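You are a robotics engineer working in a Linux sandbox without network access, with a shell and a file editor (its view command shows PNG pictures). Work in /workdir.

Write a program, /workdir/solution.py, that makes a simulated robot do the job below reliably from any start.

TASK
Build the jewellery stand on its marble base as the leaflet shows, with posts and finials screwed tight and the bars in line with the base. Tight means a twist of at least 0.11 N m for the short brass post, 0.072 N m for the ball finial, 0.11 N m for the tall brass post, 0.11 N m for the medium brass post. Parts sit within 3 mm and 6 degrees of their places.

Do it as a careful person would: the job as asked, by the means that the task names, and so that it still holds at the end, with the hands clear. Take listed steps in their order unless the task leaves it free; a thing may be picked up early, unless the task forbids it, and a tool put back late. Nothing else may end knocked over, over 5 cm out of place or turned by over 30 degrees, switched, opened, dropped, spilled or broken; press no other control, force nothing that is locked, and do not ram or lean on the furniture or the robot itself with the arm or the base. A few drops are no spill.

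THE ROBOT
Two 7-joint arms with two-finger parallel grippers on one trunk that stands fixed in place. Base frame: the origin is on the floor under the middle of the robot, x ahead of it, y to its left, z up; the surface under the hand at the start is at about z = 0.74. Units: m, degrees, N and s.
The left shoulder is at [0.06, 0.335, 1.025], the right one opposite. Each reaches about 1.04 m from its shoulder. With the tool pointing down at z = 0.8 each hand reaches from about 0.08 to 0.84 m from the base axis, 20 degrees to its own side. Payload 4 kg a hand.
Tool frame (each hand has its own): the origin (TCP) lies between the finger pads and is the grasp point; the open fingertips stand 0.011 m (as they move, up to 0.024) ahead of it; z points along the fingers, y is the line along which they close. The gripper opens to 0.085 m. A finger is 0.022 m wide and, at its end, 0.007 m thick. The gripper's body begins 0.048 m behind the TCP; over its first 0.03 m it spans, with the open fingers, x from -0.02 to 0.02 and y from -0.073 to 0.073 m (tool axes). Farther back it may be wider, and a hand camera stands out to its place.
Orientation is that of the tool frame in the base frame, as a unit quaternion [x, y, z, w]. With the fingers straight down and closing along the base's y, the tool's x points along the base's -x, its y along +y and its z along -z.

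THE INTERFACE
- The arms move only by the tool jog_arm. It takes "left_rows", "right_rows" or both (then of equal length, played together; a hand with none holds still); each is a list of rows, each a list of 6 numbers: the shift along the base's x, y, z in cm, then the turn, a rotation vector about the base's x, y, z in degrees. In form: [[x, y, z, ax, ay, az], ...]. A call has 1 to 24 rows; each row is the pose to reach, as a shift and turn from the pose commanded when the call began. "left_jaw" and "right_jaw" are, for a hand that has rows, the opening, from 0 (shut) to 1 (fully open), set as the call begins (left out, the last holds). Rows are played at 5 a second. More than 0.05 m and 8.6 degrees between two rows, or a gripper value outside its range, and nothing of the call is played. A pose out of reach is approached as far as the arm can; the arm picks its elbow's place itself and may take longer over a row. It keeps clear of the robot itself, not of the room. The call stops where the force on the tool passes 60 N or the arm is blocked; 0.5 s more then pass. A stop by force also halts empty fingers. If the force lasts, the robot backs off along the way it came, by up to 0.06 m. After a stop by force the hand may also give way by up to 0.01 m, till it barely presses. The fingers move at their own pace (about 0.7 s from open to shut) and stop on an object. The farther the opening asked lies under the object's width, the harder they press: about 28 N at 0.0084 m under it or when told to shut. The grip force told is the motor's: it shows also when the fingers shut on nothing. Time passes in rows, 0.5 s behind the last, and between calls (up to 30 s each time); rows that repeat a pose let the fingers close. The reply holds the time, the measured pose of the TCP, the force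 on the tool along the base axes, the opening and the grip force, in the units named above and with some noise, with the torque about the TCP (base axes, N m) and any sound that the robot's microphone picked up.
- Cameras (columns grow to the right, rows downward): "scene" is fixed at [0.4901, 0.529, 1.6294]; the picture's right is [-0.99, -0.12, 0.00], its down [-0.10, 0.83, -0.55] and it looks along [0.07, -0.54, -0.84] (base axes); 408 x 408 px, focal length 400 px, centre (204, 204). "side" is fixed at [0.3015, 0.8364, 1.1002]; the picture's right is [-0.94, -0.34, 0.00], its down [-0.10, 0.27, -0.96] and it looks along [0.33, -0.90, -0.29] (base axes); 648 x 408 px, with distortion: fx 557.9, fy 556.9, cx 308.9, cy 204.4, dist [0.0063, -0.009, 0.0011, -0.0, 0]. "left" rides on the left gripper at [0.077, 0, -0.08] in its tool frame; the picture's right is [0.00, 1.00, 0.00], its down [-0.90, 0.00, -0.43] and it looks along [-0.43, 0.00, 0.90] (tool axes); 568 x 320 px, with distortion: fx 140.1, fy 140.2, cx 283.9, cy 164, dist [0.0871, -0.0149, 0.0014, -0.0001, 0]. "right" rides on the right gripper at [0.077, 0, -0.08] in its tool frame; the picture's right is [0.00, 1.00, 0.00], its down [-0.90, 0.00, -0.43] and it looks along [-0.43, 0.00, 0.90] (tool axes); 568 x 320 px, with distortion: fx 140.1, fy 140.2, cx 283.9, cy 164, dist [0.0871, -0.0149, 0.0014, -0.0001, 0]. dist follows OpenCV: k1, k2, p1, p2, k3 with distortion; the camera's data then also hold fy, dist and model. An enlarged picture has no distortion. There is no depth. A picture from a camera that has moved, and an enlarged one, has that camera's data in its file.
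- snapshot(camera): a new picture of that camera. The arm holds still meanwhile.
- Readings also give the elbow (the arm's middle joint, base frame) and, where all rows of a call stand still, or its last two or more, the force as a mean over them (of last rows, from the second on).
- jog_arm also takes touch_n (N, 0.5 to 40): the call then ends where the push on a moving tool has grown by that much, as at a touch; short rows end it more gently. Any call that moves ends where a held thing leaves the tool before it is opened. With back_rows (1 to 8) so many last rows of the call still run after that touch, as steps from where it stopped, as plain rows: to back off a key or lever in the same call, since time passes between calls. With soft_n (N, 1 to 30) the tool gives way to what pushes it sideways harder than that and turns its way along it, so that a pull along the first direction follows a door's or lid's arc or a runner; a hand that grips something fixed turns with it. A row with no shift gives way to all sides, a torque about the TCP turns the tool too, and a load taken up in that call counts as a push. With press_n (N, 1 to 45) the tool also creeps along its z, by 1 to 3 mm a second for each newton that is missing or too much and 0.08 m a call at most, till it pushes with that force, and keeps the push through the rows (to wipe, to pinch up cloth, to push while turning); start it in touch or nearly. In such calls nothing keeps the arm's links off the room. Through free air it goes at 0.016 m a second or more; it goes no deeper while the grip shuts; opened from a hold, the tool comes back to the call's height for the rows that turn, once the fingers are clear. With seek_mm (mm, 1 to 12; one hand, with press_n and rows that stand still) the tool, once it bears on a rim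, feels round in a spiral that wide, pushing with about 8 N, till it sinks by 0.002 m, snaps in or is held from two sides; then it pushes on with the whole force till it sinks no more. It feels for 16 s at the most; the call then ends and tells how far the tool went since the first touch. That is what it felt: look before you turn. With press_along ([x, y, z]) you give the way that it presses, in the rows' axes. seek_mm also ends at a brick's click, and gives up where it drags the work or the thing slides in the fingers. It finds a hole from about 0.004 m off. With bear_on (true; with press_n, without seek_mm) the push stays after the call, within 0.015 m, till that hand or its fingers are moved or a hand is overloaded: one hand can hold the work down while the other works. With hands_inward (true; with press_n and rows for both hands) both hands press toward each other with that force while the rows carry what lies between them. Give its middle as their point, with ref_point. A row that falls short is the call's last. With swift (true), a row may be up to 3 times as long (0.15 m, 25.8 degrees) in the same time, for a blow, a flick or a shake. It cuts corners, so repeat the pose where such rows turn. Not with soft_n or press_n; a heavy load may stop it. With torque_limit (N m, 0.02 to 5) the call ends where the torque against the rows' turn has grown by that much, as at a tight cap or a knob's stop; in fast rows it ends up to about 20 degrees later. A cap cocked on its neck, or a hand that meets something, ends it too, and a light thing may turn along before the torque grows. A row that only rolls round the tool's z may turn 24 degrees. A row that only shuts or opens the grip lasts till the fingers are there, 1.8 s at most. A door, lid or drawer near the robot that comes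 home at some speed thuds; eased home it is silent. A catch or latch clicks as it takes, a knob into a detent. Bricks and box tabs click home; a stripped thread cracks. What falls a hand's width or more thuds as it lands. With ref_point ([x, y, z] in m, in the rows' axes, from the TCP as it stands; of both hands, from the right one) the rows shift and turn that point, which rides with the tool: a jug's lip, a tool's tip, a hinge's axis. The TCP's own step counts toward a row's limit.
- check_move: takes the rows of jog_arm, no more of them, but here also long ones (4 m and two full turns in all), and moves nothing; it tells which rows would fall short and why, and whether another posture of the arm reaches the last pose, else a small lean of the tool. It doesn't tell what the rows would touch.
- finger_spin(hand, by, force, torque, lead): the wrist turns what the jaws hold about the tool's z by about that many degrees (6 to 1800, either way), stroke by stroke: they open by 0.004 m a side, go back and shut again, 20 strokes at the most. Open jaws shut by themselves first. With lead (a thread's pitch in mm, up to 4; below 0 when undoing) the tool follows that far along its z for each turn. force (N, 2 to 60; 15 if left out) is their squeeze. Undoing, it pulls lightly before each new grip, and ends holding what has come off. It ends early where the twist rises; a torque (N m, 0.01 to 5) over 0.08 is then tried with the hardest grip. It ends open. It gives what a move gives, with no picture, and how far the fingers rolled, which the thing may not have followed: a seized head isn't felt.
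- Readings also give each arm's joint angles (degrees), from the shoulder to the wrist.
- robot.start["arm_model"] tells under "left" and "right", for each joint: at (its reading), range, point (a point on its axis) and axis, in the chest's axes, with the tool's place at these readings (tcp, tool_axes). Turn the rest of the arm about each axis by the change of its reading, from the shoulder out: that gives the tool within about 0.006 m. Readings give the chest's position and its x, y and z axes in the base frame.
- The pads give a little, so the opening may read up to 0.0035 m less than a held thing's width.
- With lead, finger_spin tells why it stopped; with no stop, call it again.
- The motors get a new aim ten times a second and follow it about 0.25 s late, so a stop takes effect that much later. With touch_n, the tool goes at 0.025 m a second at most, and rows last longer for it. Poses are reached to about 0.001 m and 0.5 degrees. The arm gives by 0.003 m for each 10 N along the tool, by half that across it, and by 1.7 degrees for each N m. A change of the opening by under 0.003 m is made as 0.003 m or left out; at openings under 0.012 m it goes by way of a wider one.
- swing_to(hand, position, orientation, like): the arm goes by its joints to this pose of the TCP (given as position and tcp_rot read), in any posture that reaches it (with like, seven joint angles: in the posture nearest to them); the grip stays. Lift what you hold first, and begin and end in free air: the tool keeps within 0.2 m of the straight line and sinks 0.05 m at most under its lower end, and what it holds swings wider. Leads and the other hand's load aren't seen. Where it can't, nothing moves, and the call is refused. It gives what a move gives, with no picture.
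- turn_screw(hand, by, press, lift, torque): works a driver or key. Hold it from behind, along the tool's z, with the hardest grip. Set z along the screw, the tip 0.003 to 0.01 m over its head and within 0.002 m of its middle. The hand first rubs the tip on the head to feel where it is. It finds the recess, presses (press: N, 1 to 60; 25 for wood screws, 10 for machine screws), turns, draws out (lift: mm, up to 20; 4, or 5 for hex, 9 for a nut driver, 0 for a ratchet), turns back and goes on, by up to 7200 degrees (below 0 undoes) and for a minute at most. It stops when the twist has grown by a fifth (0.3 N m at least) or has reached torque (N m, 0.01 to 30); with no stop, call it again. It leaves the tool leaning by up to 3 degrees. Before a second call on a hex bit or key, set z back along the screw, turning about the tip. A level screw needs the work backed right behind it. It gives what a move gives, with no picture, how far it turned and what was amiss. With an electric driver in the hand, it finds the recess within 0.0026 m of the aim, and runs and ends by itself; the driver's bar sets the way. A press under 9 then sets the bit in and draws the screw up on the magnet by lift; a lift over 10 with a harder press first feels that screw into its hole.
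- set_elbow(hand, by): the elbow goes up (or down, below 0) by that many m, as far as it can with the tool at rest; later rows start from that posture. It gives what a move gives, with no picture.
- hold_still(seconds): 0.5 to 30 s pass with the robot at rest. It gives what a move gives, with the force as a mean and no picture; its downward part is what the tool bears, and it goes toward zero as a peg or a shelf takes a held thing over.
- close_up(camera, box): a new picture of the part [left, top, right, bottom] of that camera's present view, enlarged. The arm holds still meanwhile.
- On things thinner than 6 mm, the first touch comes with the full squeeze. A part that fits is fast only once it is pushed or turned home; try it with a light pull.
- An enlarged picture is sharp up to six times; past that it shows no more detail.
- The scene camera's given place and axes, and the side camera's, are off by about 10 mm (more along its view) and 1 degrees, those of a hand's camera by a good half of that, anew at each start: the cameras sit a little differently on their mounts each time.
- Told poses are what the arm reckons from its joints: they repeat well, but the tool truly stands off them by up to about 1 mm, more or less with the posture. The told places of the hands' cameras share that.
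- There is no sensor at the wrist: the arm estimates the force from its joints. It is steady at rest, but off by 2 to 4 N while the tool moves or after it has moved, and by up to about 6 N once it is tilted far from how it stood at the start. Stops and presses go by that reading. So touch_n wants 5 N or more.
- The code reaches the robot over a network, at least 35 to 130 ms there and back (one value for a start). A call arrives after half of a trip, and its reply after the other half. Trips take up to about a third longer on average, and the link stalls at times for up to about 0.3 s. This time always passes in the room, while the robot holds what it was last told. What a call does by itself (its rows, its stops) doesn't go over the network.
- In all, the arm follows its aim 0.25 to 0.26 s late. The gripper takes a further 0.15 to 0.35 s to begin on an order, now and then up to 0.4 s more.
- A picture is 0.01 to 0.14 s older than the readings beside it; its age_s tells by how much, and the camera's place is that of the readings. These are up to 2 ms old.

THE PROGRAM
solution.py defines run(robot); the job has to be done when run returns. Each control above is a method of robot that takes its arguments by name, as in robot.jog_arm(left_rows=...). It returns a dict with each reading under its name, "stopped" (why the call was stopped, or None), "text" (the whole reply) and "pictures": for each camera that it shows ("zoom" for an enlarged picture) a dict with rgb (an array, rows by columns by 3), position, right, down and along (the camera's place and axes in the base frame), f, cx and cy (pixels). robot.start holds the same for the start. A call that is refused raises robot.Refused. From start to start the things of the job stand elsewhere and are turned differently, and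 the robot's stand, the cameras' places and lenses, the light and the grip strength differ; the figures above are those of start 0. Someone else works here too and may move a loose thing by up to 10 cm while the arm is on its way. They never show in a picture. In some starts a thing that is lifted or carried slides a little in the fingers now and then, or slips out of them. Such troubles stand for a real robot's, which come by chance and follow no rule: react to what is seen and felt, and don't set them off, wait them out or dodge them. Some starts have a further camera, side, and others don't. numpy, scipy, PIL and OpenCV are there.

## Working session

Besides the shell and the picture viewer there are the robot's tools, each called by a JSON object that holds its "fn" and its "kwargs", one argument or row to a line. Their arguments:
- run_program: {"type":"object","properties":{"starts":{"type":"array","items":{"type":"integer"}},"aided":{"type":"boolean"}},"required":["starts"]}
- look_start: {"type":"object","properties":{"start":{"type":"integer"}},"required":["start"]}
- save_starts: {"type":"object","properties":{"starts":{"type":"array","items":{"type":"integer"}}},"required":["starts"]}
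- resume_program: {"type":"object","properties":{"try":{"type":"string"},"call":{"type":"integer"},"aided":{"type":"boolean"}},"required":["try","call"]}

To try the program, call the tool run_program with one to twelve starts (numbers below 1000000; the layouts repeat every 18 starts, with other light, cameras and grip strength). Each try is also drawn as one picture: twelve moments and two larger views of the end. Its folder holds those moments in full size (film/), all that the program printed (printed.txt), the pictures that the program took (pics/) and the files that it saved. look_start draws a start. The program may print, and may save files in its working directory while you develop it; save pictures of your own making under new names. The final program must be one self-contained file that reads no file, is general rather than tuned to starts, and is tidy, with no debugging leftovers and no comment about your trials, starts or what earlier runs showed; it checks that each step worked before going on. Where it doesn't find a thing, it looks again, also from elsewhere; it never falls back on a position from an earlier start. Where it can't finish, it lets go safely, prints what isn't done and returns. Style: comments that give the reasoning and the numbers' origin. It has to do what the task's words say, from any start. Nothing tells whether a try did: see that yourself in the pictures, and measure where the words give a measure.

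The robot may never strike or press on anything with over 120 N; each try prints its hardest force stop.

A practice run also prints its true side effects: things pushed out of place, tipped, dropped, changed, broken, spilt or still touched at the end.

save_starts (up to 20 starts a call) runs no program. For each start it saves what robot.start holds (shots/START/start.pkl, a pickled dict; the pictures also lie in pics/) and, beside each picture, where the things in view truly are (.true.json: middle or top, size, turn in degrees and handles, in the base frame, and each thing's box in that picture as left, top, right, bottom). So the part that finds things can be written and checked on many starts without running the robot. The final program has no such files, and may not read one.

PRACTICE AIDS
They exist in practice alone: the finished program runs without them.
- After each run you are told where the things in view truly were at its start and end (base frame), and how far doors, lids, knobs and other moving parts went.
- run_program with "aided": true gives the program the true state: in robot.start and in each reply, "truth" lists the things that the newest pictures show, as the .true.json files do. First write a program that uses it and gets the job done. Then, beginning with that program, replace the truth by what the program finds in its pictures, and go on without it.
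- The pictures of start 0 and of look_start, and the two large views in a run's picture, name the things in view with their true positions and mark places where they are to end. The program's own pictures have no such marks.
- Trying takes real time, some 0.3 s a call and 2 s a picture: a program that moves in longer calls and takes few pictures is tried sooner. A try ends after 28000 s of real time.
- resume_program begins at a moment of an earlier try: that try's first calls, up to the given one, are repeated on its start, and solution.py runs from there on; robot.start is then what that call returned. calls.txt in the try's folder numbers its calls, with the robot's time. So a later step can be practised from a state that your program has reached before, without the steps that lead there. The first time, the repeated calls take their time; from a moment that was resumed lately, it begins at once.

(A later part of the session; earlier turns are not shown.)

```bash
cd /workdir; show(){ awk -v a="$2" -v n="$3" -v k="${4:-1}" '$0~a{c++} c>=k&&!/e_marble|SURVEY|stopped in/{print substr($0,15,210); if(++i>=n) exit}' runs/028_$1/log.txt; echo; }; show start1 "DROP finial" 7; show start1 "DROP finial" 9 2; show start6 "DROP finial" 12; show start3 "DROP pot" 10; show start9 "DROP teal" 5; show start11 "DROP finial" 4; show start15 "DROP medium" 14
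```

```text
DROP finial from [0.646 0.107 0.869] rows 1
PRINT Trouble: the finial slipped out of the fingers.
   finial LYING [0.791 0.13  0.779] err [ 144.9   22.1 -101.7]; finial [0.596 0.218 0.757] err [ -3.8 -60.1  -0. ]
  at finial LYING -83 pitch 12.0 z306 [0. 0.] [ 0 26] moved [0. 0. 0.] err [178.9  13.1 -85.7]
PRINT Trouble: the finial is not where it was expected.
   bar [ 0.63  -0.261  0.755] err [-3.1 -0.2  1. ] tilt 90 yaw 100.0; finial LYING [0.79  0.129 0.78 ] err [ 144.2   21.1 -101. ]; finial [0.596 0.218 0.757] err [ -3.9 -60.   -0. ]
  at finial LYING -83 pitch 13.8 z320 [0. 0.] [ 0 46] moved [0. 0. 0.] err [178.2  12.1 -85. ]

DROP finial from [ 0.559 -0.128  0.924] rows 1
    heard: thud ([0.5578, -0.1266, 0.935], [-1.3, 0.9, -0.7])
PRINT Trouble: the finial slipped out of the fingers.
   bar [ 0.63  -0.261  0.755] err [-3.  -0.5  1. ] tilt 90 yaw 100.0; finial LYING [0.79  0.129 0.78 ] err [178.4  12.4 -85.4]; finial [ 0.695 -0.212  0.757] err [  83.1 -329.3 -108. ]
  at finial LYING -71 pitch 18.5 z351 [0.96 0.98] [217 164] moved [ 1.  -0.5 -1.3] err [  84.1 -329.8 -109.4]
  at finial LYING -71 pitch 18.5 z353 [0.98 0.99] [221 165] moved [ 0.   0.  -0.3] err [  84.2 -329.7 -108.9]
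PRINT Trouble: the fingers did not meet the finial.
   bar [ 0.63  -0.261  0.755] err [-3. -0.  1.] tilt 90 yaw 100.0; finial LYING [0.79  0.129 0.781] err [177.9  12.  -84.4]; finial [ 0.703 -0.211  0.757] err [  90.6 -327.7 -108. ]
  at finial LYING -62 pitch 15.1 z367 [0.95 0.94] [139 153] moved [-0.2 -0.3 -1.6] err [  90.4 -328.  -109.7]

DROP finial from [ 0.588 -0.081  0.94 ] rows 1
    heard: thud ([0.6106, -0.0897, 0.9702], [0.8, 1.9, 2.1])
PRINT Trouble: the finial slipped out of the fingers.
   bar [ 0.411 -0.11   0.75 ] err [-4.6 -2.1  1. ] tilt 90 yaw -72.0; finial [ 0.759 -0.033  0.752] err [ 1.  -1.3  1. ] tilt 119; finial [0.603 0.118 0.757] err [  0.4 -60.9  -0. ]
  at finial LYING 83 pitch 24.9 z333 [0.7  0.94] [181 173] moved [-1.3  1.1 -2.5] err [-0.2 -0.3 -1.5] tilt 119
  at finial LYING 86 pitch 24.9 z335 [0.74 0.9 ] [175 172] moved [ 0.3  1.  -1. ] err [0.  0.7 0.3] tilt 119
PRINT Trouble: the fingers did not meet the finial.
   bar [ 0.411 -0.109  0.75 ] err [-5.  -1.1  1. ] tilt 90 yaw -72.0; finial [ 0.752 -0.032  0.752] err [ 0.6 -1.9  1. ] tilt 119; finial [0.604 0.118 0.757] err [   2.6 -119.8   -0. ]
  at finial z349 [0.75 0.84] [190 175] moved [-0.3  3.6 -0.9] err [0.3 1.7 0.1] tilt 119
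PRINT Trouble: the fingers did not meet the finial.
   bar [ 0.411 -0.11   0.75 ] err [-4.8 -2.   1. ] tilt 90 yaw -72.0; finial [ 0.75  -0.029  0.752] err [-0.9  0.5  1. ] tilt 119; finial [0.604 0.118 0.757] err [   2.6 -120.1   -0. ]
  at finial LYING 74 pitch 30.3 z363 [0.84 0.81] [153 175] moved [-0.6  2.9 -2.9] err [ 0.5  1.4 -1.9] tilt 118

DROP pot from [ 0.559 -0.074  0.782] rows 2
PRINT Trouble: the pot slipped out of the fingers.
   bar [0.817 0.057 0.75 ] err [5. 1. 0.] tilt 149 yaw -90.0; finial [0.654 0.27  0.757] err [ -0.7 -59.   -0. ]; pot [ 0.779 -0.175  0.758] err [ 249.8 -132.9   -6. ] tilt 38
  at pot z341 [0.51 0.47] [101 100] moved [ -6.7  -0.5 -17.9] err [ 243.1 -133.4  -23.9] tilt 38
PRINT Trouble: the pot is not where it was expected.
   bar [0.817 0.058 0.75 ] err [5.5 1.6 0. ] tilt 149 yaw -90.0; finial [0.654 0.27  0.757] err [ -0.8 -58.9  -0. ]; pot [ 0.779 -0.175  0.758] err [ 250.  -132.6   -6. ] tilt 38
  at pot z373 [0.87 0.46] [ 98 114] moved [ -6.5  -1.  -24.6] err [ 243.4 -133.6  -30.6] tilt 38
  at pot LYING 91 pitch -2.8 z375 [0.9  0.34] [40 59] moved [-3.2  9.4  4.5] err [ 240.2 -124.2  -26.1] tilt 38
  at pot LYING 153 pitch -62.7 z377 [0.05 0.98] [114  88] moved [-1.8 -6.9 -6.6] err [ 238.4 -131.1  -32.7] tilt 38
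PRINT Trouble: the pot is not where it was expected.

DROP teal cone from [0.52  0.067 0.834] rows 1
PRINT Trouble: the teal cone slipped out of the fingers.
PRINT Trouble: not to be seen: teal cone.
PRINT Trouble: not to be seen: teal cone.
PRINT Trouble: not to be seen: teal cone.

DROP finial from [0.619 0.392 0.939] rows 8
    heard: thud ([0.6009, 0.2853, 0.9712], [0.7, 1.6, 2.0])
PRINT Trouble: the finial slipped out of the fingers.
PRINT Trouble: not to be seen: finial.

DROP medium post from [ 0.623 -0.25   0.792] rows 4
PRINT Trouble: the medium post slipped out of the fingers.
   medium post LYING [ 0.64  -0.24   0.762] err [ -2.3 -20.1  -7.9] tilt 69; finial [0.669 0.127 0.757] err [  1.2 -59.4  -0. ]
  at medium post LYING 86 pitch 20.5 z121 [1. 1.] [269 200] moved [ 1.5 20.3  7.1] err [-0.8  0.3 -0.8] tilt 69
  at medium post LYING 86 pitch 20.5 z123 [0.98 1.  ] [185 204] moved [-0.3 -0.2  0.7] err [-1.1  0.1 -1.7] tilt 69
  at_load medium post z124 [0.96] [136] moved [0.2 0.2 1.5] err [-0.4  0.2 -1. ] tilt 69
FETCHED medium post right tilt 0 > -21 shift -27 roll 0 bite 6.5 yaw 266 w 0.0156
SET DOWN medium post [ 0.463 -0.197  0.748] lying
  at medium post LYING 90 pitch 0.0 z126 [0.98 0.99] [242 185] moved [-14.    1.   -0.4] err [-0.5 -0.2 -0.4] tilt 90
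  at medium post LYING 90 pitch 0.0 z128 [1. 1.] [237 203] moved [-0.2  0.1 -0.5] err [-0.7 -0.2 -0.5] tilt 90
  at_load medium post z129 [1.] [124] moved [-0.2 -0.1 -0.8] err [-0.9 -0.3 -0.8] tilt 90
FETCHED medium post left tilt -22 > 68 shift 0 roll 0 bite 4.8 yaw 270 w 0.016
PRINT Trouble: there is no clear way for the left hand.
SET DOWN medium post [ 0.462 -0.197  0.748] lying
```

```bash
cd /workdir && wc -l src/*.py && cat src/p0_head.py src/p1_things.py
```

```text
   54 src/p0_head.py
  148 src/p1_things.py
  446 src/p2_vision.py
  294 src/p3_motion.py
  712 src/p4_job.py
 1654 total
"""Builds the jewellery stand with two arms and their hand cameras.

The cameras are calibrated on the marble's veins, and the parts are found by colour and outline.
Each part is looked at closely, picked up, set on its seat by sight and feel, and looked at again.
Posts and finials are turned home in strokes and proved tight with a torque stop. When a step goes
wrong, the hands are freed, everything is found anew, and the step is tried again.
"""
from contextlib import suppress
from functools import partial
from itertools import product

import cv2
import numpy as np
from scipy import ndimage
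from scipy.spatial import ConvexHull
from scipy.spatial.transform import Rotation

MM = 0.001
UP = np.array([0.0, 0.0, 1.0])
DOWN = np.diag([-1.0, 1.0, -1.0])  # the tool's axes with the fingers straight down
TABLE = 0.74  # its height, as the task gives it
CHANCE = np.random.default_rng(0)  # varies the views and grips of a step that keeps failing


class Trouble(Exception):
    """A step did not work; the message says what was seen or felt."""


def turned(axes, degrees):
    return Rotation.from_euler(axes, degrees, degrees=True).as_matrix()


def length(vectors):
    return np.linalg.norm(vectors, axis=-1)


def unit(vectors):
    return vectors / length(vectors)[..., None]


def azimuth(vectors):
    return np.degrees(np.arctan2(vectors[..., 1], vectors[..., 0]))


def wrapped(degrees, period=360):
    return (degrees + period / 2) % period - period / 2


def grid(centre, half, step):
    """Points over a level rectangle; rows run along x and columns along y."""
    x, y = (middle + np.arange(-reach, reach + step / 2, step) for middle, reach in zip(centre, half))
    return np.stack(np.broadcast_arrays(x[:, None], y, centre[2]), -1)


# ---------------------------------------------------------------------------------------------
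# The things. Their sizes are those of the kit, in mm; their places come from the pictures alone.
# ---------------------------------------------------------------------------------------------

def lathe(*profile, y=0):
    """The corners of a round, convex piece with these (radius, height) pairs."""
    around = turned("z", np.arange(0, 360, 11.25)[:, None])[:, :, 0]
    return np.vstack([radius * around + [0, y, height] for radius, height in profile]) * MM


def block(x, y, z):
    """The corners of a box with these (from, to) pairs."""
    return np.array(list(product(x, y, z))) * MM


def edge_points(hull):
    """Points along the creases of a convex hull, at most 4 mm apart."""
    for face, neighbours, plane in zip(hull.simplices, hull.neighbors, hull.equations):
        for corner, neighbour in enumerate(neighbours):
            if plane[:3] @ hull.equations[neighbour, :3] < 0.999:
                a, b = hull.points[np.delete(face, corner)]
                yield np.linspace(a, b, int(length(b - a) / (4 * MM)) + 2)


class Shape:
    """A form of convex pieces, with its origin in the middle of its underside and z up.

    trim: pieces of another colour than the rest.  lying: its tilts at rest on its side.
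    width: where it is gripped.  tips: the least height of the fingertips over its underside.
    waist: the least height of the pads' point of contact.  bite: that point's way from the tips.
    balance: where along its axis it is gripped when it lies.  thread: its turns, of 1 mm each.
    """

    def __init__(self, *pieces, trim=(), lying=(), width=0, tips=2, waist=0, bite=14, balance=13, thread=0):
        self.pieces, self.trim, self.lying, self.thread = pieces, trim, lying, thread
        self.width, self.tips, self.waist, self.bite, self.balance = MM * np.r_[width, tips, waist, bite, balance]
        hulls = [ConvexHull(piece) for piece in (*pieces, *trim)]
        self.planes = [np.unique(hull.equations.round(6), axis=0) for hull in hulls]
        points = np.vstack([run for hull in hulls for run in edge_points(hull)])
        self.cloud = points[np.unique((points / (4 * MM)).round(), axis=0, return_index=True)[1]]
        self.corners = np.vstack([*pieces, *trim])
        self.low, self.high = self.corners.min(0), self.corners.max(0)
        self.middle, self.height = (self.low + self.high) / 2, self.high[2]

    def gap(self, points, pieces=None):
        """How far points lie outside the form, or its first few pieces; below zero inside."""
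        return np.min([(points @ planes[:, :3].T + planes[:, 3]).max(-1) for planes in self.planes[:pieces]], 0)


def post_shape(shaft):
    """A shaft with a spigot on top, for the bar and the finial."""
    return Shape(lathe((8, 0), (8, shaft - 1), (7, shaft)), lathe((3, shaft), (3, shaft + 20), (2, shaft + 21)),
                 lying=(90,), width=16, waist=shaft - 12, balance=shaft / 2, thread=3)


def tray_shape(x, y):
    """Only a tray's rim can be in the way; it stands 11 mm over the table."""
    return Shape(*(block((side * x, side * (x - 3)), (-y, y), (0, 11)) for side in (-1, 1)),
                 *(block((-x, x), (side * y, side * (y - 3)), (0, 11)) for side in (-1, 1)))


BALL = [(11 * np.sin(angle), 13 - 11 * np.cos(angle)) for angle in np.linspace(0.5, 3.1, 12)]
COLLAR = Shape(lathe((16, 0), (16, 8.5), (14.5, 10)), lying=(40,), width=32, balance=5)  # it can lean on its stud
POSTS = {"short": post_shape(60), "tall": post_shape(130), "medium": post_shape(95)}  # the leaflet's order
BAR = Shape(block((-9, 9), (-49, 49), (0, 14)), trim=[lathe((3, 14), (3, 20), y=y) for y in (-43, 43)], width=18)
FINIAL = Shape(lathe(*BALL), lathe((8, 0), (8, 5)), lying=(76.6,), width=22, waist=13, bite=6, thread=6)
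CONE = Shape(lathe((13, 0), (13, 18), (3.5, 55), (2, 56)), lying=(104.4,), width=26, tips=2.5)
CONE_COLOURS = "pink", "teal", "cream"  # the leaflet's order
POT = Shape(lathe((24, 0), (24, 26)), lying=(90,), width=48, tips=10)
LID = Shape(lathe((23.5, 6), (23.5, 10)), lathe((19, 0), (19, 6)), trim=[lathe((7, 10), (7, 26))], width=14, tips=12)
LID_PLUG = 6 * MM  # how deep the lid sits in the pot
STUD = Shape(lathe((3, 0.5), (3, 16), (2, 17)))
TRAY_PIN = Shape(lathe((2.5, 0), (2.5, 7)))  # posts and finials come standing on these
PEG = Shape(lathe((3, 0), (3, 13), (2, 14)))
RING = Shape(lathe((28.5, 0), (28.5, 7)))  # the pot's place
SPIGOT = 21 * MM  # its length
SPIGOT_END = Shape(lathe((3, 0), (3, 6), (2, 7)))  # what shows of a post above its bar
MARBLE = Shape(block((-70, 70), (-135, 135), (-20, 0)))
TRAYS = {"blue": tray_shape(125, 95), "dark": tray_shape(150, 95)}
# The leaflet is an A3 board that leans back by 30 degrees on a wedge.
LEAFLET = Shape(np.vstack([block((0, 150), (-210, 210), (0,)), block((150,), (-210, 210), (260,))]))

# On the marble, from its middle (x away from the robot, y to the left), from left to right.
STUDS = np.array([[39, 107.5, 0], [39, 0, 0], [39, -107.5, 0]]) * MM
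PEGS = np.array([[-39, 105.4, 0], [-39, 58.1, 0], [-39, 10.8, 0]]) * MM
RING_PLACE = np.array([-39, -80.5, 0]) * MM
TRAY_FLOOR, TRAY_RAILS, MARBLE_TOP = TABLE + np.array([5, 11, 20]) * MM  # the bars come lying on the rails


class Thing:
    """A shape at a place: foot is the middle of its underside, turn holds its axes."""

    def __init__(self, name, shape, colour, foot=None, turn=np.eye(3)):
        self.name, self.shape, self.colour, self.foot, self.turn = name, shape, colour, foot, turn

    def at(self, foot, turn):
        return Thing(self.name, self.shape, self.colour, foot, turn)

    def copy(self):
        return self.at(self.foot, self.turn)

    def is_like(self, other):
        return self.shape is other.shape and self.colour == other.colour

    def placed(self, points):
        return points @ self.turn.T + self.foot

    def gap(self, points):
        return self.shape.gap((points - self.foot) @ self.turn)

    @property
    def middle(self):
        return self.placed(self.shape.middle)

    @property
    def cloud(self):
        return self.placed(self.shape.cloud)

    @property
    def bottom(self):
        return self.placed(self.shape.corners)[:, 2].min()

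    @property
    def top(self):
        return self.placed(self.shape.corners)[:, 2].max()

    @property
    def upright(self):
        return self.turn[2, 2] > 0.9  # within 26 degrees

    @property
    def yaw(self):
        return azimuth(self.turn[:, 1]) - 90

    def resting(self, turn, point):
        """The thing turned so, with its point of balance over a point and its bottom level with that."""
        thing = self.at(point - turn[:, 2] * self.shape.balance, turn)
        return thing.at(thing.foot + UP * (point[2] - thing.bottom), turn)

    @property
    def ground(self):
        """The point under its point of balance, level with its bottom."""
        return np.r_[self.placed(UP * self.shape.balance)[:2], self.bottom]

    def hulls(self):
        return [self.placed(piece) for piece in (*self.shape.pieces, *self.shape.trim)]
```

```bash
cd /workdir && cat src/p2_vision.py
```

```text
# ---------------------------------------------------------------------------------------------
# Seeing
# ---------------------------------------------------------------------------------------------

# Typical tones of the materials (see tones), taken against the white of the marble.
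PALETTE = {
    "brass": [(1.15, 0.32, -1.0), (0.7, 0.22, -1.0), (0.35, 0.14, -1.6), (0.6, 0.2, 0.0)],
    "walnut": [(0.6, -0.04, -0.9)],
    "pink": [(0.3, -0.28, -0.6), (0.15, -0.16, 0.1)],
    "teal": [(-1.05, 0.5, -1.1), (-0.65, 0.33, -1.1)],
    "cream": [(0.27, 0.06, -0.3), (0.2, 0.05, 0.2)],
    "table": [(-0.03, 0.12, -0.3), (-0.03, 0.12, -1.0)],
    "white": [(0.0, 0.0, 0.0), (0.03, 0.0, -0.7)],
    "dark": [(-0.05, -0.02, -1.35)],
    "blue": [(-0.58, -0.09, -0.9)],
}
TONE_WEIGHTS = np.float32([1, 2.5, 0.2])  # the green axis spreads least, brightness goes with the light
CONFIRMED = 0.5  # a thing is there if edges show along this share of its outline


def tones(rgb):
    """Red against blue, green against both, and brightness, as logarithms: shade barely moves the first two."""
    red, green, blue = np.moveaxis(np.log(cv2.GaussianBlur(rgb.astype(np.float32), (0, 0), 0.8) + 8), 2, 0)
    return np.dstack([red - blue, green - (red + blue) / 2, (red + green + blue) / 3])


class Camera:
    """What calibrate() learns of a hand's camera."""

    def __init__(self):
        self.offset = np.zeros(7)  # shift and turn on its mount, in its own axes; the arm's error in height
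        self.white = np.float32([0, 0, 5.3])  # the marble's tones


class View:
    """An enlarged picture; blinds are the convex pieces of the hand that are in it."""

    def __init__(self, camera, picture, blinds=()):
        self.camera, self.rgb, self.blinds = camera, picture["rgb"], blinds
        self.told_place = np.array(picture["position"])
        told_axes = np.array([picture["right"], picture["down"], picture["along"]]).T
        self.told_axes = Rotation.from_matrix(told_axes).as_matrix()
        self.focal = picture["f"]
        self.centre = np.array([picture["cx"], picture["cy"]]) - 0.5  # OpenCV counts from a pixel's middle
        self.correct(camera.offset)

    def correct(self, offset):
        self.place = self.told_place + self.told_axes @ offset[:3] + UP * offset[6]
        self.axes = self.told_axes @ Rotation.from_rotvec(offset[3:6]).as_matrix()

    def tones(self):
        return tones(self.rgb) - self.camera.white

    def materials(self):
        """For each material, the picture of where it shows."""
        seen = self.tones()
        far = np.array([np.min([length((seen - np.float32(tone)) * TONE_WEIGHTS) for tone in typical], 0)
                        for typical in PALETTE.values()])
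        return {name: far.argmin(0) == index for index, name in enumerate(PALETTE)}

    def pixels(self, points):
        local = (points - self.place) @ self.axes
        return local[..., :2] / np.maximum(local[..., 2:], 5 * MM) * self.focal + self.centre

    def on_level(self, pixels, height):
        rays = (pixels - self.centre) / self.focal @ self.axes[:, :2].T + self.axes[:, 2]
        return self.place + rays * (height - self.place[2]) / rays[..., 2:]

    def sample(self, image, points):
        """The image laid out on a level grid of points."""
        rows, columns = np.array(points.shape[:2]) - 1
        corners = np.array([[0, 0], [columns, 0], [0, rows], [columns, rows]])
        local = (points[corners[:, 1], corners[:, 0]] - self.place) @ self.axes
        steps = np.array([(local[1] - local[0]) / columns, (local[2] - local[0]) / rows, local[0]]).T
        lens = np.array([[self.focal, 0, self.centre[0]], [0, self.focal, self.centre[1]], [0, 0, 1]])
        flat = cv2.warpPerspective(image, lens @ steps, (columns + 1, rows + 1),
                                   flags=cv2.INTER_LINEAR | cv2.WARP_INVERSE_MAP)
        flat[(points - self.place) @ self.axes[:, 2] < 0] = 0
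        return flat

    def cover(self, hulls):
        """The picture of where convex pieces show."""
        mask = np.zeros(self.rgb.shape[:2], np.uint8)
        for hull in hulls:
            cv2.fillConvexPoly(mask, cv2.convexHull(self.pixels(hull).round().astype(np.int32)), 1)
        return mask

    def hidden(self, hulls=()):
        """The picture of what the hand and other pieces hide, with a margin."""
        return cv2.dilate(self.cover([*self.blinds, *hulls]), np.ones((7, 7), np.uint8))


def shares(views, images, points):
    """The mean over the views of their images, on a level grid; the last channel tells where there is a view."""
    total = sum(view.sample(image, points) for view, image in zip(views, images))
    return total / np.maximum(total[..., -1:], 0.9)


def with_seen(view, layers):
    """Layers of a view stacked with the mask of what it sees, for shares()."""
    return np.dstack([*layers, np.ones(view.rgb.shape[:2])]).astype(np.float32) * (1 - view.hidden())[..., None]


def best_rectangle(inside, outside, points, half):
    """The middle, turn and score (0 to 2) of the rectangle that best holds one map and is ringed by another."""
    step = points[1, 0, 0] - points[0, 0, 0]
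    kernel = grid((0, 0, 0), [step * np.ceil((np.hypot(*half) + 0.015) / step)] * 2, step)
    found = []
    for yaw in range(-40, 41):
        beyond = (np.abs(kernel @ turned("z", yaw))[..., :2] - half).max(-1)
        bands = [(beyond <= 0) & (beyond > -0.03), (beyond > 0) & (beyond < 0.015)]
        score = sum(cv2.filter2D(image, -1, band / band.sum(), borderType=cv2.BORDER_CONSTANT)
                    for image, band in zip((inside, outside), bands))
        best = np.unravel_index(score.argmax(), score.shape)
        found.append((points[best], turned("z", yaw), score[best]))
    return max(found, key=lambda rectangle: rectangle[2])


def find_marble(views):
    """The marble is the pale, colourless rectangle; the table's own tone stands in for a white balance."""
    images = []
    for view in views:
        seen = view.tones()
        table = np.median(seen[(seen[..., 1] > 0.05) & (seen[..., 2] > -1)], 0)
        redder, greener, brighter = np.moveaxis(seen - table, 2, 0)
        images.append(with_seen(view, [(np.abs(redder) < 0.25) & (greener < -0.07) & (brighter > -0.4)]))
    points = grid((0.6, 0, MARBLE_TOP), (0.3, 0.45), 2 * MM)
    pale = shares(views, images, points)[..., 0]
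    foot, turn, score = best_rectangle(pale, 1 - pale, points, MARBLE.high[:2])
    return Thing("marble", MARBLE, "white", foot, turn) if score > 1.35 else None  # a bare table scores 1


def find_fixtures(views, marble):
    """The trays and the leaflet, which the hands have to keep clear of."""
    names = ["blue", "dark", "white", "table"]
    images = [with_seen(view, [materials[name] for name in names])
              for view in views for materials in [view.materials()]]
    points = grid((0.66, 0, TRAY_FLOOR), (0.34, 0.65), 2 * MM)
    blue, dark, white, table, seen = np.moveaxis(shares(views, images, points), 2, 0)
    found = []
    for name, share in (("blue", blue), ("dark", dark)):
        middle, turn, score = best_rectangle(share, table, points, TRAYS[name].high[:2])
        if score > 1.1:
            found.append(Thing("tray", TRAYS[name], name, np.r_[middle[:2], TABLE], turn))
    # Of the leaflet, which stands behind the rest, the front edge and the ends show against the table.
    behind = (points[..., 0] > marble.foot[0] + 0.1) * seen
    for tray in found:
        behind *= (np.abs((points - tray.foot) @ tray.turn)[..., :2] > tray.shape.high[:2] + 5 * MM).any(-1)
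    middle, turn, score = best_rectangle((1 - table) * behind, table * behind, points, (0.03, LEAFLET.high[1]))
    if score > 0.9:
        found.append(Thing("leaflet", LEAFLET, "white", np.r_[(middle - 0.03 * turn[:, 0])[:2], TABLE], turn))
        fit(found[-1], views, shifts([10 * MM, 0, 0], [0, 10 * MM, 0]) + turns(0.05 * UP), found[:-1], (15, 8, 4, 2))
    return found


def match_veins(views, marble, step, reach):
    """Rows of (view, other view, pixel in one, pixel in the other) that show the same bit of the marble's veins."""
    half = 16  # of a patch, in steps
    local = grid((0, 0, 0), (0.09, 0.155), step)
    points = marble.placed(local)
    maps = []
    for view in views:
        top = view.sample(view.tones() + 9, points) - 9
        usable = (np.abs(local[..., :2]) < MARBLE.high[:2] - 4 * MM).all(-1) & (top[..., 2] > -1.1)
        usable &= np.abs(top[..., :2]).max(-1) < 0.3  # the brass pins stand off the plane
        veins = cv2.GaussianBlur(top[..., 2], (0, 0), 1.2) - cv2.GaussianBlur(top[..., 2], (0, 0), 6)
        maps.append((veins, ndimage.minimum_filter(usable, 2 * half + 3, mode="constant")))
    matches = []
    for a, (veins, usable) in enumerate(maps):
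        corners = cv2.goodFeaturesToTrack(veins, 25, 0.05, half, mask=usable.astype(np.uint8), blockSize=15)
        corners = [] if corners is None else corners[:, 0, ::-1].astype(int)
        for (row, column), (b, (other, also_usable)) in product(corners, enumerate(maps)):
            patch = veins[row - half:row + half + 1, column - half:column + half + 1]
            top, left = max(row - half - reach, 0), max(column - half - reach, 0)
            window = other[top:row + half + reach + 1, left:column + half + reach + 1]
            score = cv2.matchTemplate(window, patch, cv2.TM_CCOEFF_NORMED)
            i, j = np.unravel_index(score.argmax(), score.shape)
            there = (top + i + half, left + j + half)
            peaked = score[i, j] > 0.8 and 0 < i < score.shape[0] - 1 and 0 < j < score.shape[1] - 1
            if a != b and peaked and also_usable[there]:
                # The top of a parabola through the peak and its two neighbours, each way.
                finer = [(p - r) / (2 * (p + r - 2 * q)) for p, q, r in (score[i - 1:i + 2, j], score[i, j - 1:j + 2])]
                point = points[there] + marble.turn[:, :2] @ finer * step
                matches.append((a, b, *views[a].pixels(points[row, column]), *views[b].pixels(point)))
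    return np.array(matches)


def likeliest(amounts, slopes, gaps, weights, widths):
    """The amounts, each expected within 1 of zero, that best close the gaps left by the present ones.

    slopes tell how much each amount closes each gap; gaps that stay wider than their widths lose their weight.
    """
    gaps = gaps + slopes @ amounts
    for _ in range(10):
        weighted = slopes.T * weights / (1 + ((gaps - slopes @ amounts) / widths) ** 2)
        amounts = np.linalg.solve(weighted @ slopes + np.eye(len(amounts)), weighted @ gaps)
    return amounts, np.abs(gaps - slopes @ amounts)


def calibrate(camera, views, marble):
    """Sets the camera's offset so that views from all round agree on the veins; returns whether they then do."""
    def apart(amounts):
        errors, gaps = amounts * spread, np.zeros((len(matches), 3))
        for index, (view, of_arm) in enumerate(zip(views, errors[7:].reshape(-1, 6))):
            view.correct(errors[:7] + np.r_[of_arm, 0])
            first, second = matches[:, 0] == index, matches[:, 1] == index
            gaps[first] += view.on_level(matches[first, 2:4], MARBLE_TOP)
            gaps[second] -= view.on_level(matches[second, 4:6], MARBLE_TOP)
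        return gaps[:, :2].ravel()

    # The camera is off by some 6 mm and 0.01 rad on its mount, and the arm by up to 1 mm anew in each posture.
    spread = np.r_[np.repeat([6 * MM, 0.01], 3), MM, np.tile(np.repeat([0.5 * MM, 0.0015], 3), len(views))]
    amounts = np.zeros(len(spread))
    for step, reach in ((0.8 * MM, 30), (0.4 * MM, 8)):
        matches = match_veins(views, marble, step, reach)
        if len(matches) < 100:
            return False
        gaps = apart(amounts)
        slopes = np.array([gaps - apart(amounts + way) for way in np.eye(len(amounts))]).T
        amounts, _ = likeliest(amounts, slopes, gaps, (0.3 * MM) ** -2, step * reach / 12)
        misses = np.abs(apart(amounts))
    points = grid(marble.foot, (0.05, 0.11), 2 * MM)
    seen = np.vstack([view.sample(tones(view.rgb), points) for view in views])
    camera.offset, camera.white = (amounts * spread)[:7], np.median(seen[seen[..., 2] > 4.2], 0)
    return np.median(misses) < 0.3 * MM


def outline(view, thing, hidden):
    """Points on the thing's outline that the view shows, with the outline's outward normals in the picture."""
    points, normals = [], []
    for piece in map(thing.placed, thing.shape.pieces):
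        pixels = view.pixels(piece)
        ring = cv2.convexHull(pixels.astype(np.float32), returnPoints=False)[:, 0]
        ring = np.r_[ring, ring[0]]
        sides = np.diff(pixels[ring], axis=0)
        way = np.r_[0, np.cumsum(length(sides))]
        at = np.arange(0.5, way[-1], max(2.5, way[-1] / 200))
        points.append(np.array([np.interp(at, way, values) for values in piece[ring].T]).T)
        normals.append(unit(sides[np.searchsorted(way, at) - 1, ::-1] * [1, -1]))
    points, normals = np.vstack(points), np.vstack(normals)
    blocked = np.pad((hidden | view.cover(thing.hulls()))[3:-3, 3:-3], 3, constant_values=1)
    outside = np.clip(view.pixels(points) + 2.5 * normals, 0, np.array(blocked.shape[::-1]) - 1)
    column, row = outside.round().astype(int).T
    shown = blocked[row, column] == 0
    return points[shown], normals[shown]


def find_edges(seen, pixels, normals, colour, reach):
    """How far out along each normal the colour gives way to what lies beyond it; NaN where it does not.

    seen holds the tones and the plain colours of the picture.
    """
    if not len(pixels):
        return np.zeros(0)
    steps = np.arange(-2 * reach - 8, 2 * reach + 9) / 2
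    lines = (pixels[:, None] + normals[:, None] * steps[:, None]).astype(np.float32)
    profile, plain = (cv2.remap(image, lines[..., 0], lines[..., 1], cv2.INTER_CUBIC, borderMode=cv2.BORDER_REPLICATE)
                      for image in seen)
    profile = profile[..., :2] * TONE_WEIGHTS[:2]
    beyond = profile[:, -4:].mean(1, keepdims=True)
    toward = np.float32(PALETTE[colour][0][:2]) * TONE_WEIGHTS[:2] - beyond
    contrast = length(toward) + 1e-6
    # Part of the contrast counts in full: brass mirrors what is round it and so is dull at its sides.
    inside = np.clip(((profile - beyond) * toward).sum(-1) / contrast / np.minimum(0.8 * contrast, 0.45), 0, 1)
    rise = ndimage.correlate1d(inside, np.r_[1:7, 0, -6:0] / 21, axis=1, mode="nearest")
    rough = steps[(rise * np.exp(-0.25 * (steps / reach) ** 2)).argmax(1)]
    # Blur carries a bright colour outward, so the edge itself is the steepest step close by.
    slope = length(ndimage.correlate1d(plain, [1, 1, 0, -1, -1], axis=1, mode="nearest"))
    fine = steps[(slope * np.exp(-((steps + 0.5 - rough[:, None]) / 3) ** 2)).argmax(1)]
    return np.where((rise.max(1) > 0.3) & (contrast[:, 0] > 0.15), fine, np.nan)


def shifts(*ways):
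    return [np.r_[way, 0, 0, 0] for way in ways]


def turns(*ways):
    return [np.r_[0, 0, 0, way] for way in ways]


def fit(thing, views, freedom, others=(), reaches=(5, 3, 1.5, 1)):
    """Moves the thing till its outline lies on the edges in the views.

    freedom lists the ways in which it may move (shifts, and turns about its middle), each as large
    as its likely error; reaches are the search widths of the rounds, in mm. Each view may also be
    shifted, as the arm errs by up to 1 mm, and may show edges a little too far out or in.
    Returns for each view how many points of the outline it confirms, and how many it shows.
    """
    start, freedom = thing.copy(), np.array(freedom)
    amounts, seen = np.zeros(len(freedom) + 3 * len(views)), []
    for view in views:
        far = length(thing.middle - view.place)
        # No edge is to be expected behind a nearer thing, or before one of the same colour.
        masks = [hull for other in others if length(other.middle - view.place) < far or other.colour == thing.colour
                 for hull in other.hulls()]
        scale = view.focal * MM / max((thing.middle - view.place) @ view.axes[:, 2], 0.05)  # pixels for a mm
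        view_error = 0.2 + 2 * far  # mm; the error in the arm's angles counts for more from afar
        seen.append(((view.tones(), np.float32(view.rgb)), view.hidden(masks), scale, view_error))
    for reach in reaches:
        slopes, gaps, owners = [], [], []
        for index, (view, (image, hidden, scale, view_error)) in enumerate(zip(views, seen)):
            points, normals = outline(view, thing, hidden)
            pixels = view.pixels(points)
            ways = freedom[:, None, :3] + np.cross(freedom[:, None, 3:], points - thing.middle)
            by_thing = ((view.pixels(points + ways / 100) - pixels) * normals).sum(-1).T * 100 / scale
            by_view = np.zeros((len(points), len(views), 3))
            by_view[:, index] = np.c_[normals * view_error, np.full(len(points), 0.15)]
            by_view = by_view.reshape(-1, 3 * len(views))
            slopes.append(np.c_[by_thing, by_view])
            pixels += normals * scale * (by_view @ amounts[len(freedom):])[:, None]
            gaps.append(find_edges(image, pixels, normals, thing.colour, 2 + round(reach * scale)) / scale)
            owners.append(np.full(len(points), index))
        shown, found = np.array([len(each) for each in gaps]), np.isfinite(np.concatenate(gaps))
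        slopes, gaps, owners = (np.concatenate(each)[found] for each in (slopes, gaps, owners))
        noise = np.array([0.15 + 0.6 / scale for _, _, scale, _ in seen])[owners]  # mm; 0.6 pixels of it are blur
        # Neighbouring points err alike, so a view counts as 30 of them at the most.
        weights = np.minimum(30 / shown[owners], 1) / noise ** 2
        amounts, misses = likeliest(amounts, slopes, gaps, weights, np.maximum(noise, reach / 4))
        change = amounts[:len(freedom)] @ freedom
        thing.turn = Rotation.from_rotvec(change[3:]).as_matrix() @ start.turn
        thing.foot = start.middle + change[:3] - thing.turn @ thing.shape.middle
    return np.bincount(owners[misses < 2 * noise], minlength=len(views)), shown


def floor_under(point, bases):
    """The level at this point: that of the marble, of a tray's floor or of the table."""
    for base in bases:
        if base.shape is not LEAFLET and (np.abs((point - base.foot) @ base.turn) < base.shape.high)[:2].all():
            return MARBLE_TOP if base.shape is MARBLE else TRAY_FLOOR
    return TABLE


def loose_ways(thing):
    """The ways in which a thing can move on a level floor and show it."""
    return shifts([4 * MM, 0, 0], [0, 4 * MM, 0]) + turns(0.2 * UP) * (thing.shape is BAR or not thing.upright)


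def leaning_ways(thing):
    """The ways in which a thing can differ from that if it rests on something: a fallen one may also lean."""
    return shifts(4 * MM * UP) + turns(0.15 * thing.turn[:, 1]) * (not thing.upright)


def share(confirmed, shown):
    """The share of an outline that the counts of fit() confirm; under 30 points prove little."""
    return confirmed.sum() / max(shown.sum(), 30)


def fit_at_rest(thing, views, others, bases):
    """Fits a loose thing and sets it on what bears it, unless it clearly leans. Returns its share()."""
    level = thing.copy()
    leaning = share(*fit(thing, views, loose_ways(thing) + leaning_ways(thing), others))
    floors = np.array([floor_under(thing.middle, bases)] + [TRAY_RAILS] * (thing.shape is BAR))
    level = level.resting(turned("z", thing.yaw - level.yaw) @ level.turn,
                          np.r_[thing.ground[:2], floors[np.abs(floors - thing.bottom).argmin()]])
    resting = share(*fit(level, views, loose_ways(level), others, (2, 1, 1)))
    if thing.upright or resting > leaning - 0.1:
        thing.foot, thing.turn = level.foot, level.turn
        return resting
    return leaning


def refine(thing, views, others, loose):
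    """The thing as close views show it, with the counts of fit().

    What does not fit well is sought farther off and, if it is loose, leaning and in its other poses of rest.
    """
    def guesses():
        yield thing.copy(), shifts(0.7 * MM * UP), (3, 2, 1, 1)
        yield thing.copy(), shifts(0.7 * MM * UP), (6, 4, 2, 1)
        if loose:
            yield thing.copy(), leaning_ways(thing), (6, 4, 2, 1)
            for turn in rest_turns(thing.shape, 30):
                guess = thing.resting(turned("z", thing.yaw) @ turn, thing.ground)
                yield guess, leaning_ways(guess), (6, 4, 2, 1)

    best = None
    for guess, ways, reaches in guesses():
        counts = fit(guess, views, loose_ways(guess) + ways, others, reaches)
        if not best or share(*counts) > share(*best[1:]) + 0.03:
            best = guess, *counts
        if share(*best[1:]) > 0.92:  # a wrong pose never explains this much
            break
    return best


def rest_turns(shape, step):
    """The turns in which a part can rest, this many degrees apart."""
    upright = [(yaw, 0) for yaw in (np.arange(-90, 90, step / 1.5) if shape is BAR else [0])]
    return turned("ZY", upright + list(product(range(0, 360, step), shape.lying)))


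def likely_places(part, space, points, steps):
    """Rows of (score, thing) where a part may be, standing and lying.

    space holds the share of its colour at levels over a grid of points; a part is where its own
    space is full of that colour and the shell round it is not.
    """
    def mean(cells, offsets):
        x, y, z = (offsets / steps).round().astype(int).T
        offsets = (x * space.shape[1] + y) * space.shape[2] + z.clip(0, space.shape[2] - 1)
        return sum(space.take(cells * space.shape[2] + offset, mode="clip") for offset in offsets) / len(offsets)

    shape, choose = part.shape, np.random.default_rng(0).permutation
    spans = (np.arange(-half, half, 3 * MM) for half in (shape.high - shape.low) / 2 + 9 * MM)
    probes = np.stack(np.meshgrid(*spans), -1).reshape(-1, 3)
    gap = shape.gap(probes + shape.middle, len(shape.pieces))
    cells = np.flatnonzero(space.max(2) > 0.5)
    poses = list(product(rest_turns(shape, 15), (TRAY_FLOOR, MARBLE_TOP)))
    heights = [floor - TABLE - ((shape.corners - shape.middle) @ turn[2]).min() for turn, floor in poses]
    best, chosen = np.zeros((2, 2, points[..., 0].size))
    for index, ((turn, floor), height) in enumerate(zip(poses, heights)):
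        offsets, lies = probes @ turn.T + UP * height, int(turn[2, 2] < 0.9)
        shell = (gap > 3 * MM) & (gap < 7 * MM) & (offsets[:, 2] > floor - TABLE + 2 * MM)
        kept = cells[mean(cells, UP[None] * height) > 0.1]
        scores = mean(kept, choose(offsets[gap < -MM])[:150]) - mean(kept, choose(offsets[shell])[:250])
        scores *= 0.8 if lies else 1  # of its many turns one always fits by chance
        better = scores > best[lies, kept]
        best[lies, kept[better]], chosen[lies, kept[better]] = scores[better], index
    best, chosen = (each.reshape(2, *points.shape[:2]) for each in (best, chosen.astype(int)))
    for lies, *cell in np.argwhere((best > 0.2) & (best == ndimage.maximum_filter(best, (1, 9, 9)))):
        index = chosen[lies][tuple(cell)]
        turn = poses[index][0]
        yield best[lies][tuple(cell)], part.at(points[tuple(cell)] + UP * heights[index] - turn @ shape.middle, turn)


def find_parts(views, parts, others, bases):
    """Things like these parts that show in the views, leaving out what the others account for."""
    steps, offers = np.array([2, 2, 4]) * MM, []
    points = grid((0.62, 0, TABLE), (0.32, 0.65), steps[0])
    materials = [view.materials() for view in views]
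    for colour in sorted({part.colour for part in parts}):
        kinds = {part.shape: part for part in parts if part.colour == colour}
        images = [with_seen(view, [shown[colour]]) for view, shown in zip(views, materials)]
        heights = np.arange(0, max(shape.height for shape in kinds) + 0.035, steps[2])
        space = np.dstack([shares(views, images, points + UP * height)[..., 0].copy() for height in heights])
        offers += [offer for part in kinds.values() for offer in likely_places(part, space, points, steps)]
    found = []
    for _, thing in sorted(offers, key=lambda offer: -offer[0]):
        def is_free():
            printed = any(base.shape is LEAFLET and base.gap(thing.middle) < -8 * MM for base in bases)  # a picture
            return not printed and all(other.gap(thing.middle) > 4 * MM for other in [*others, *found])

        wanted = sum(map(thing.is_like, found)) < sum(map(thing.is_like, parts))
        if wanted and is_free() and fit_at_rest(thing, views, [*others, *found], bases) > CONFIRMED and is_free():
            found.append(thing)
    return found
```

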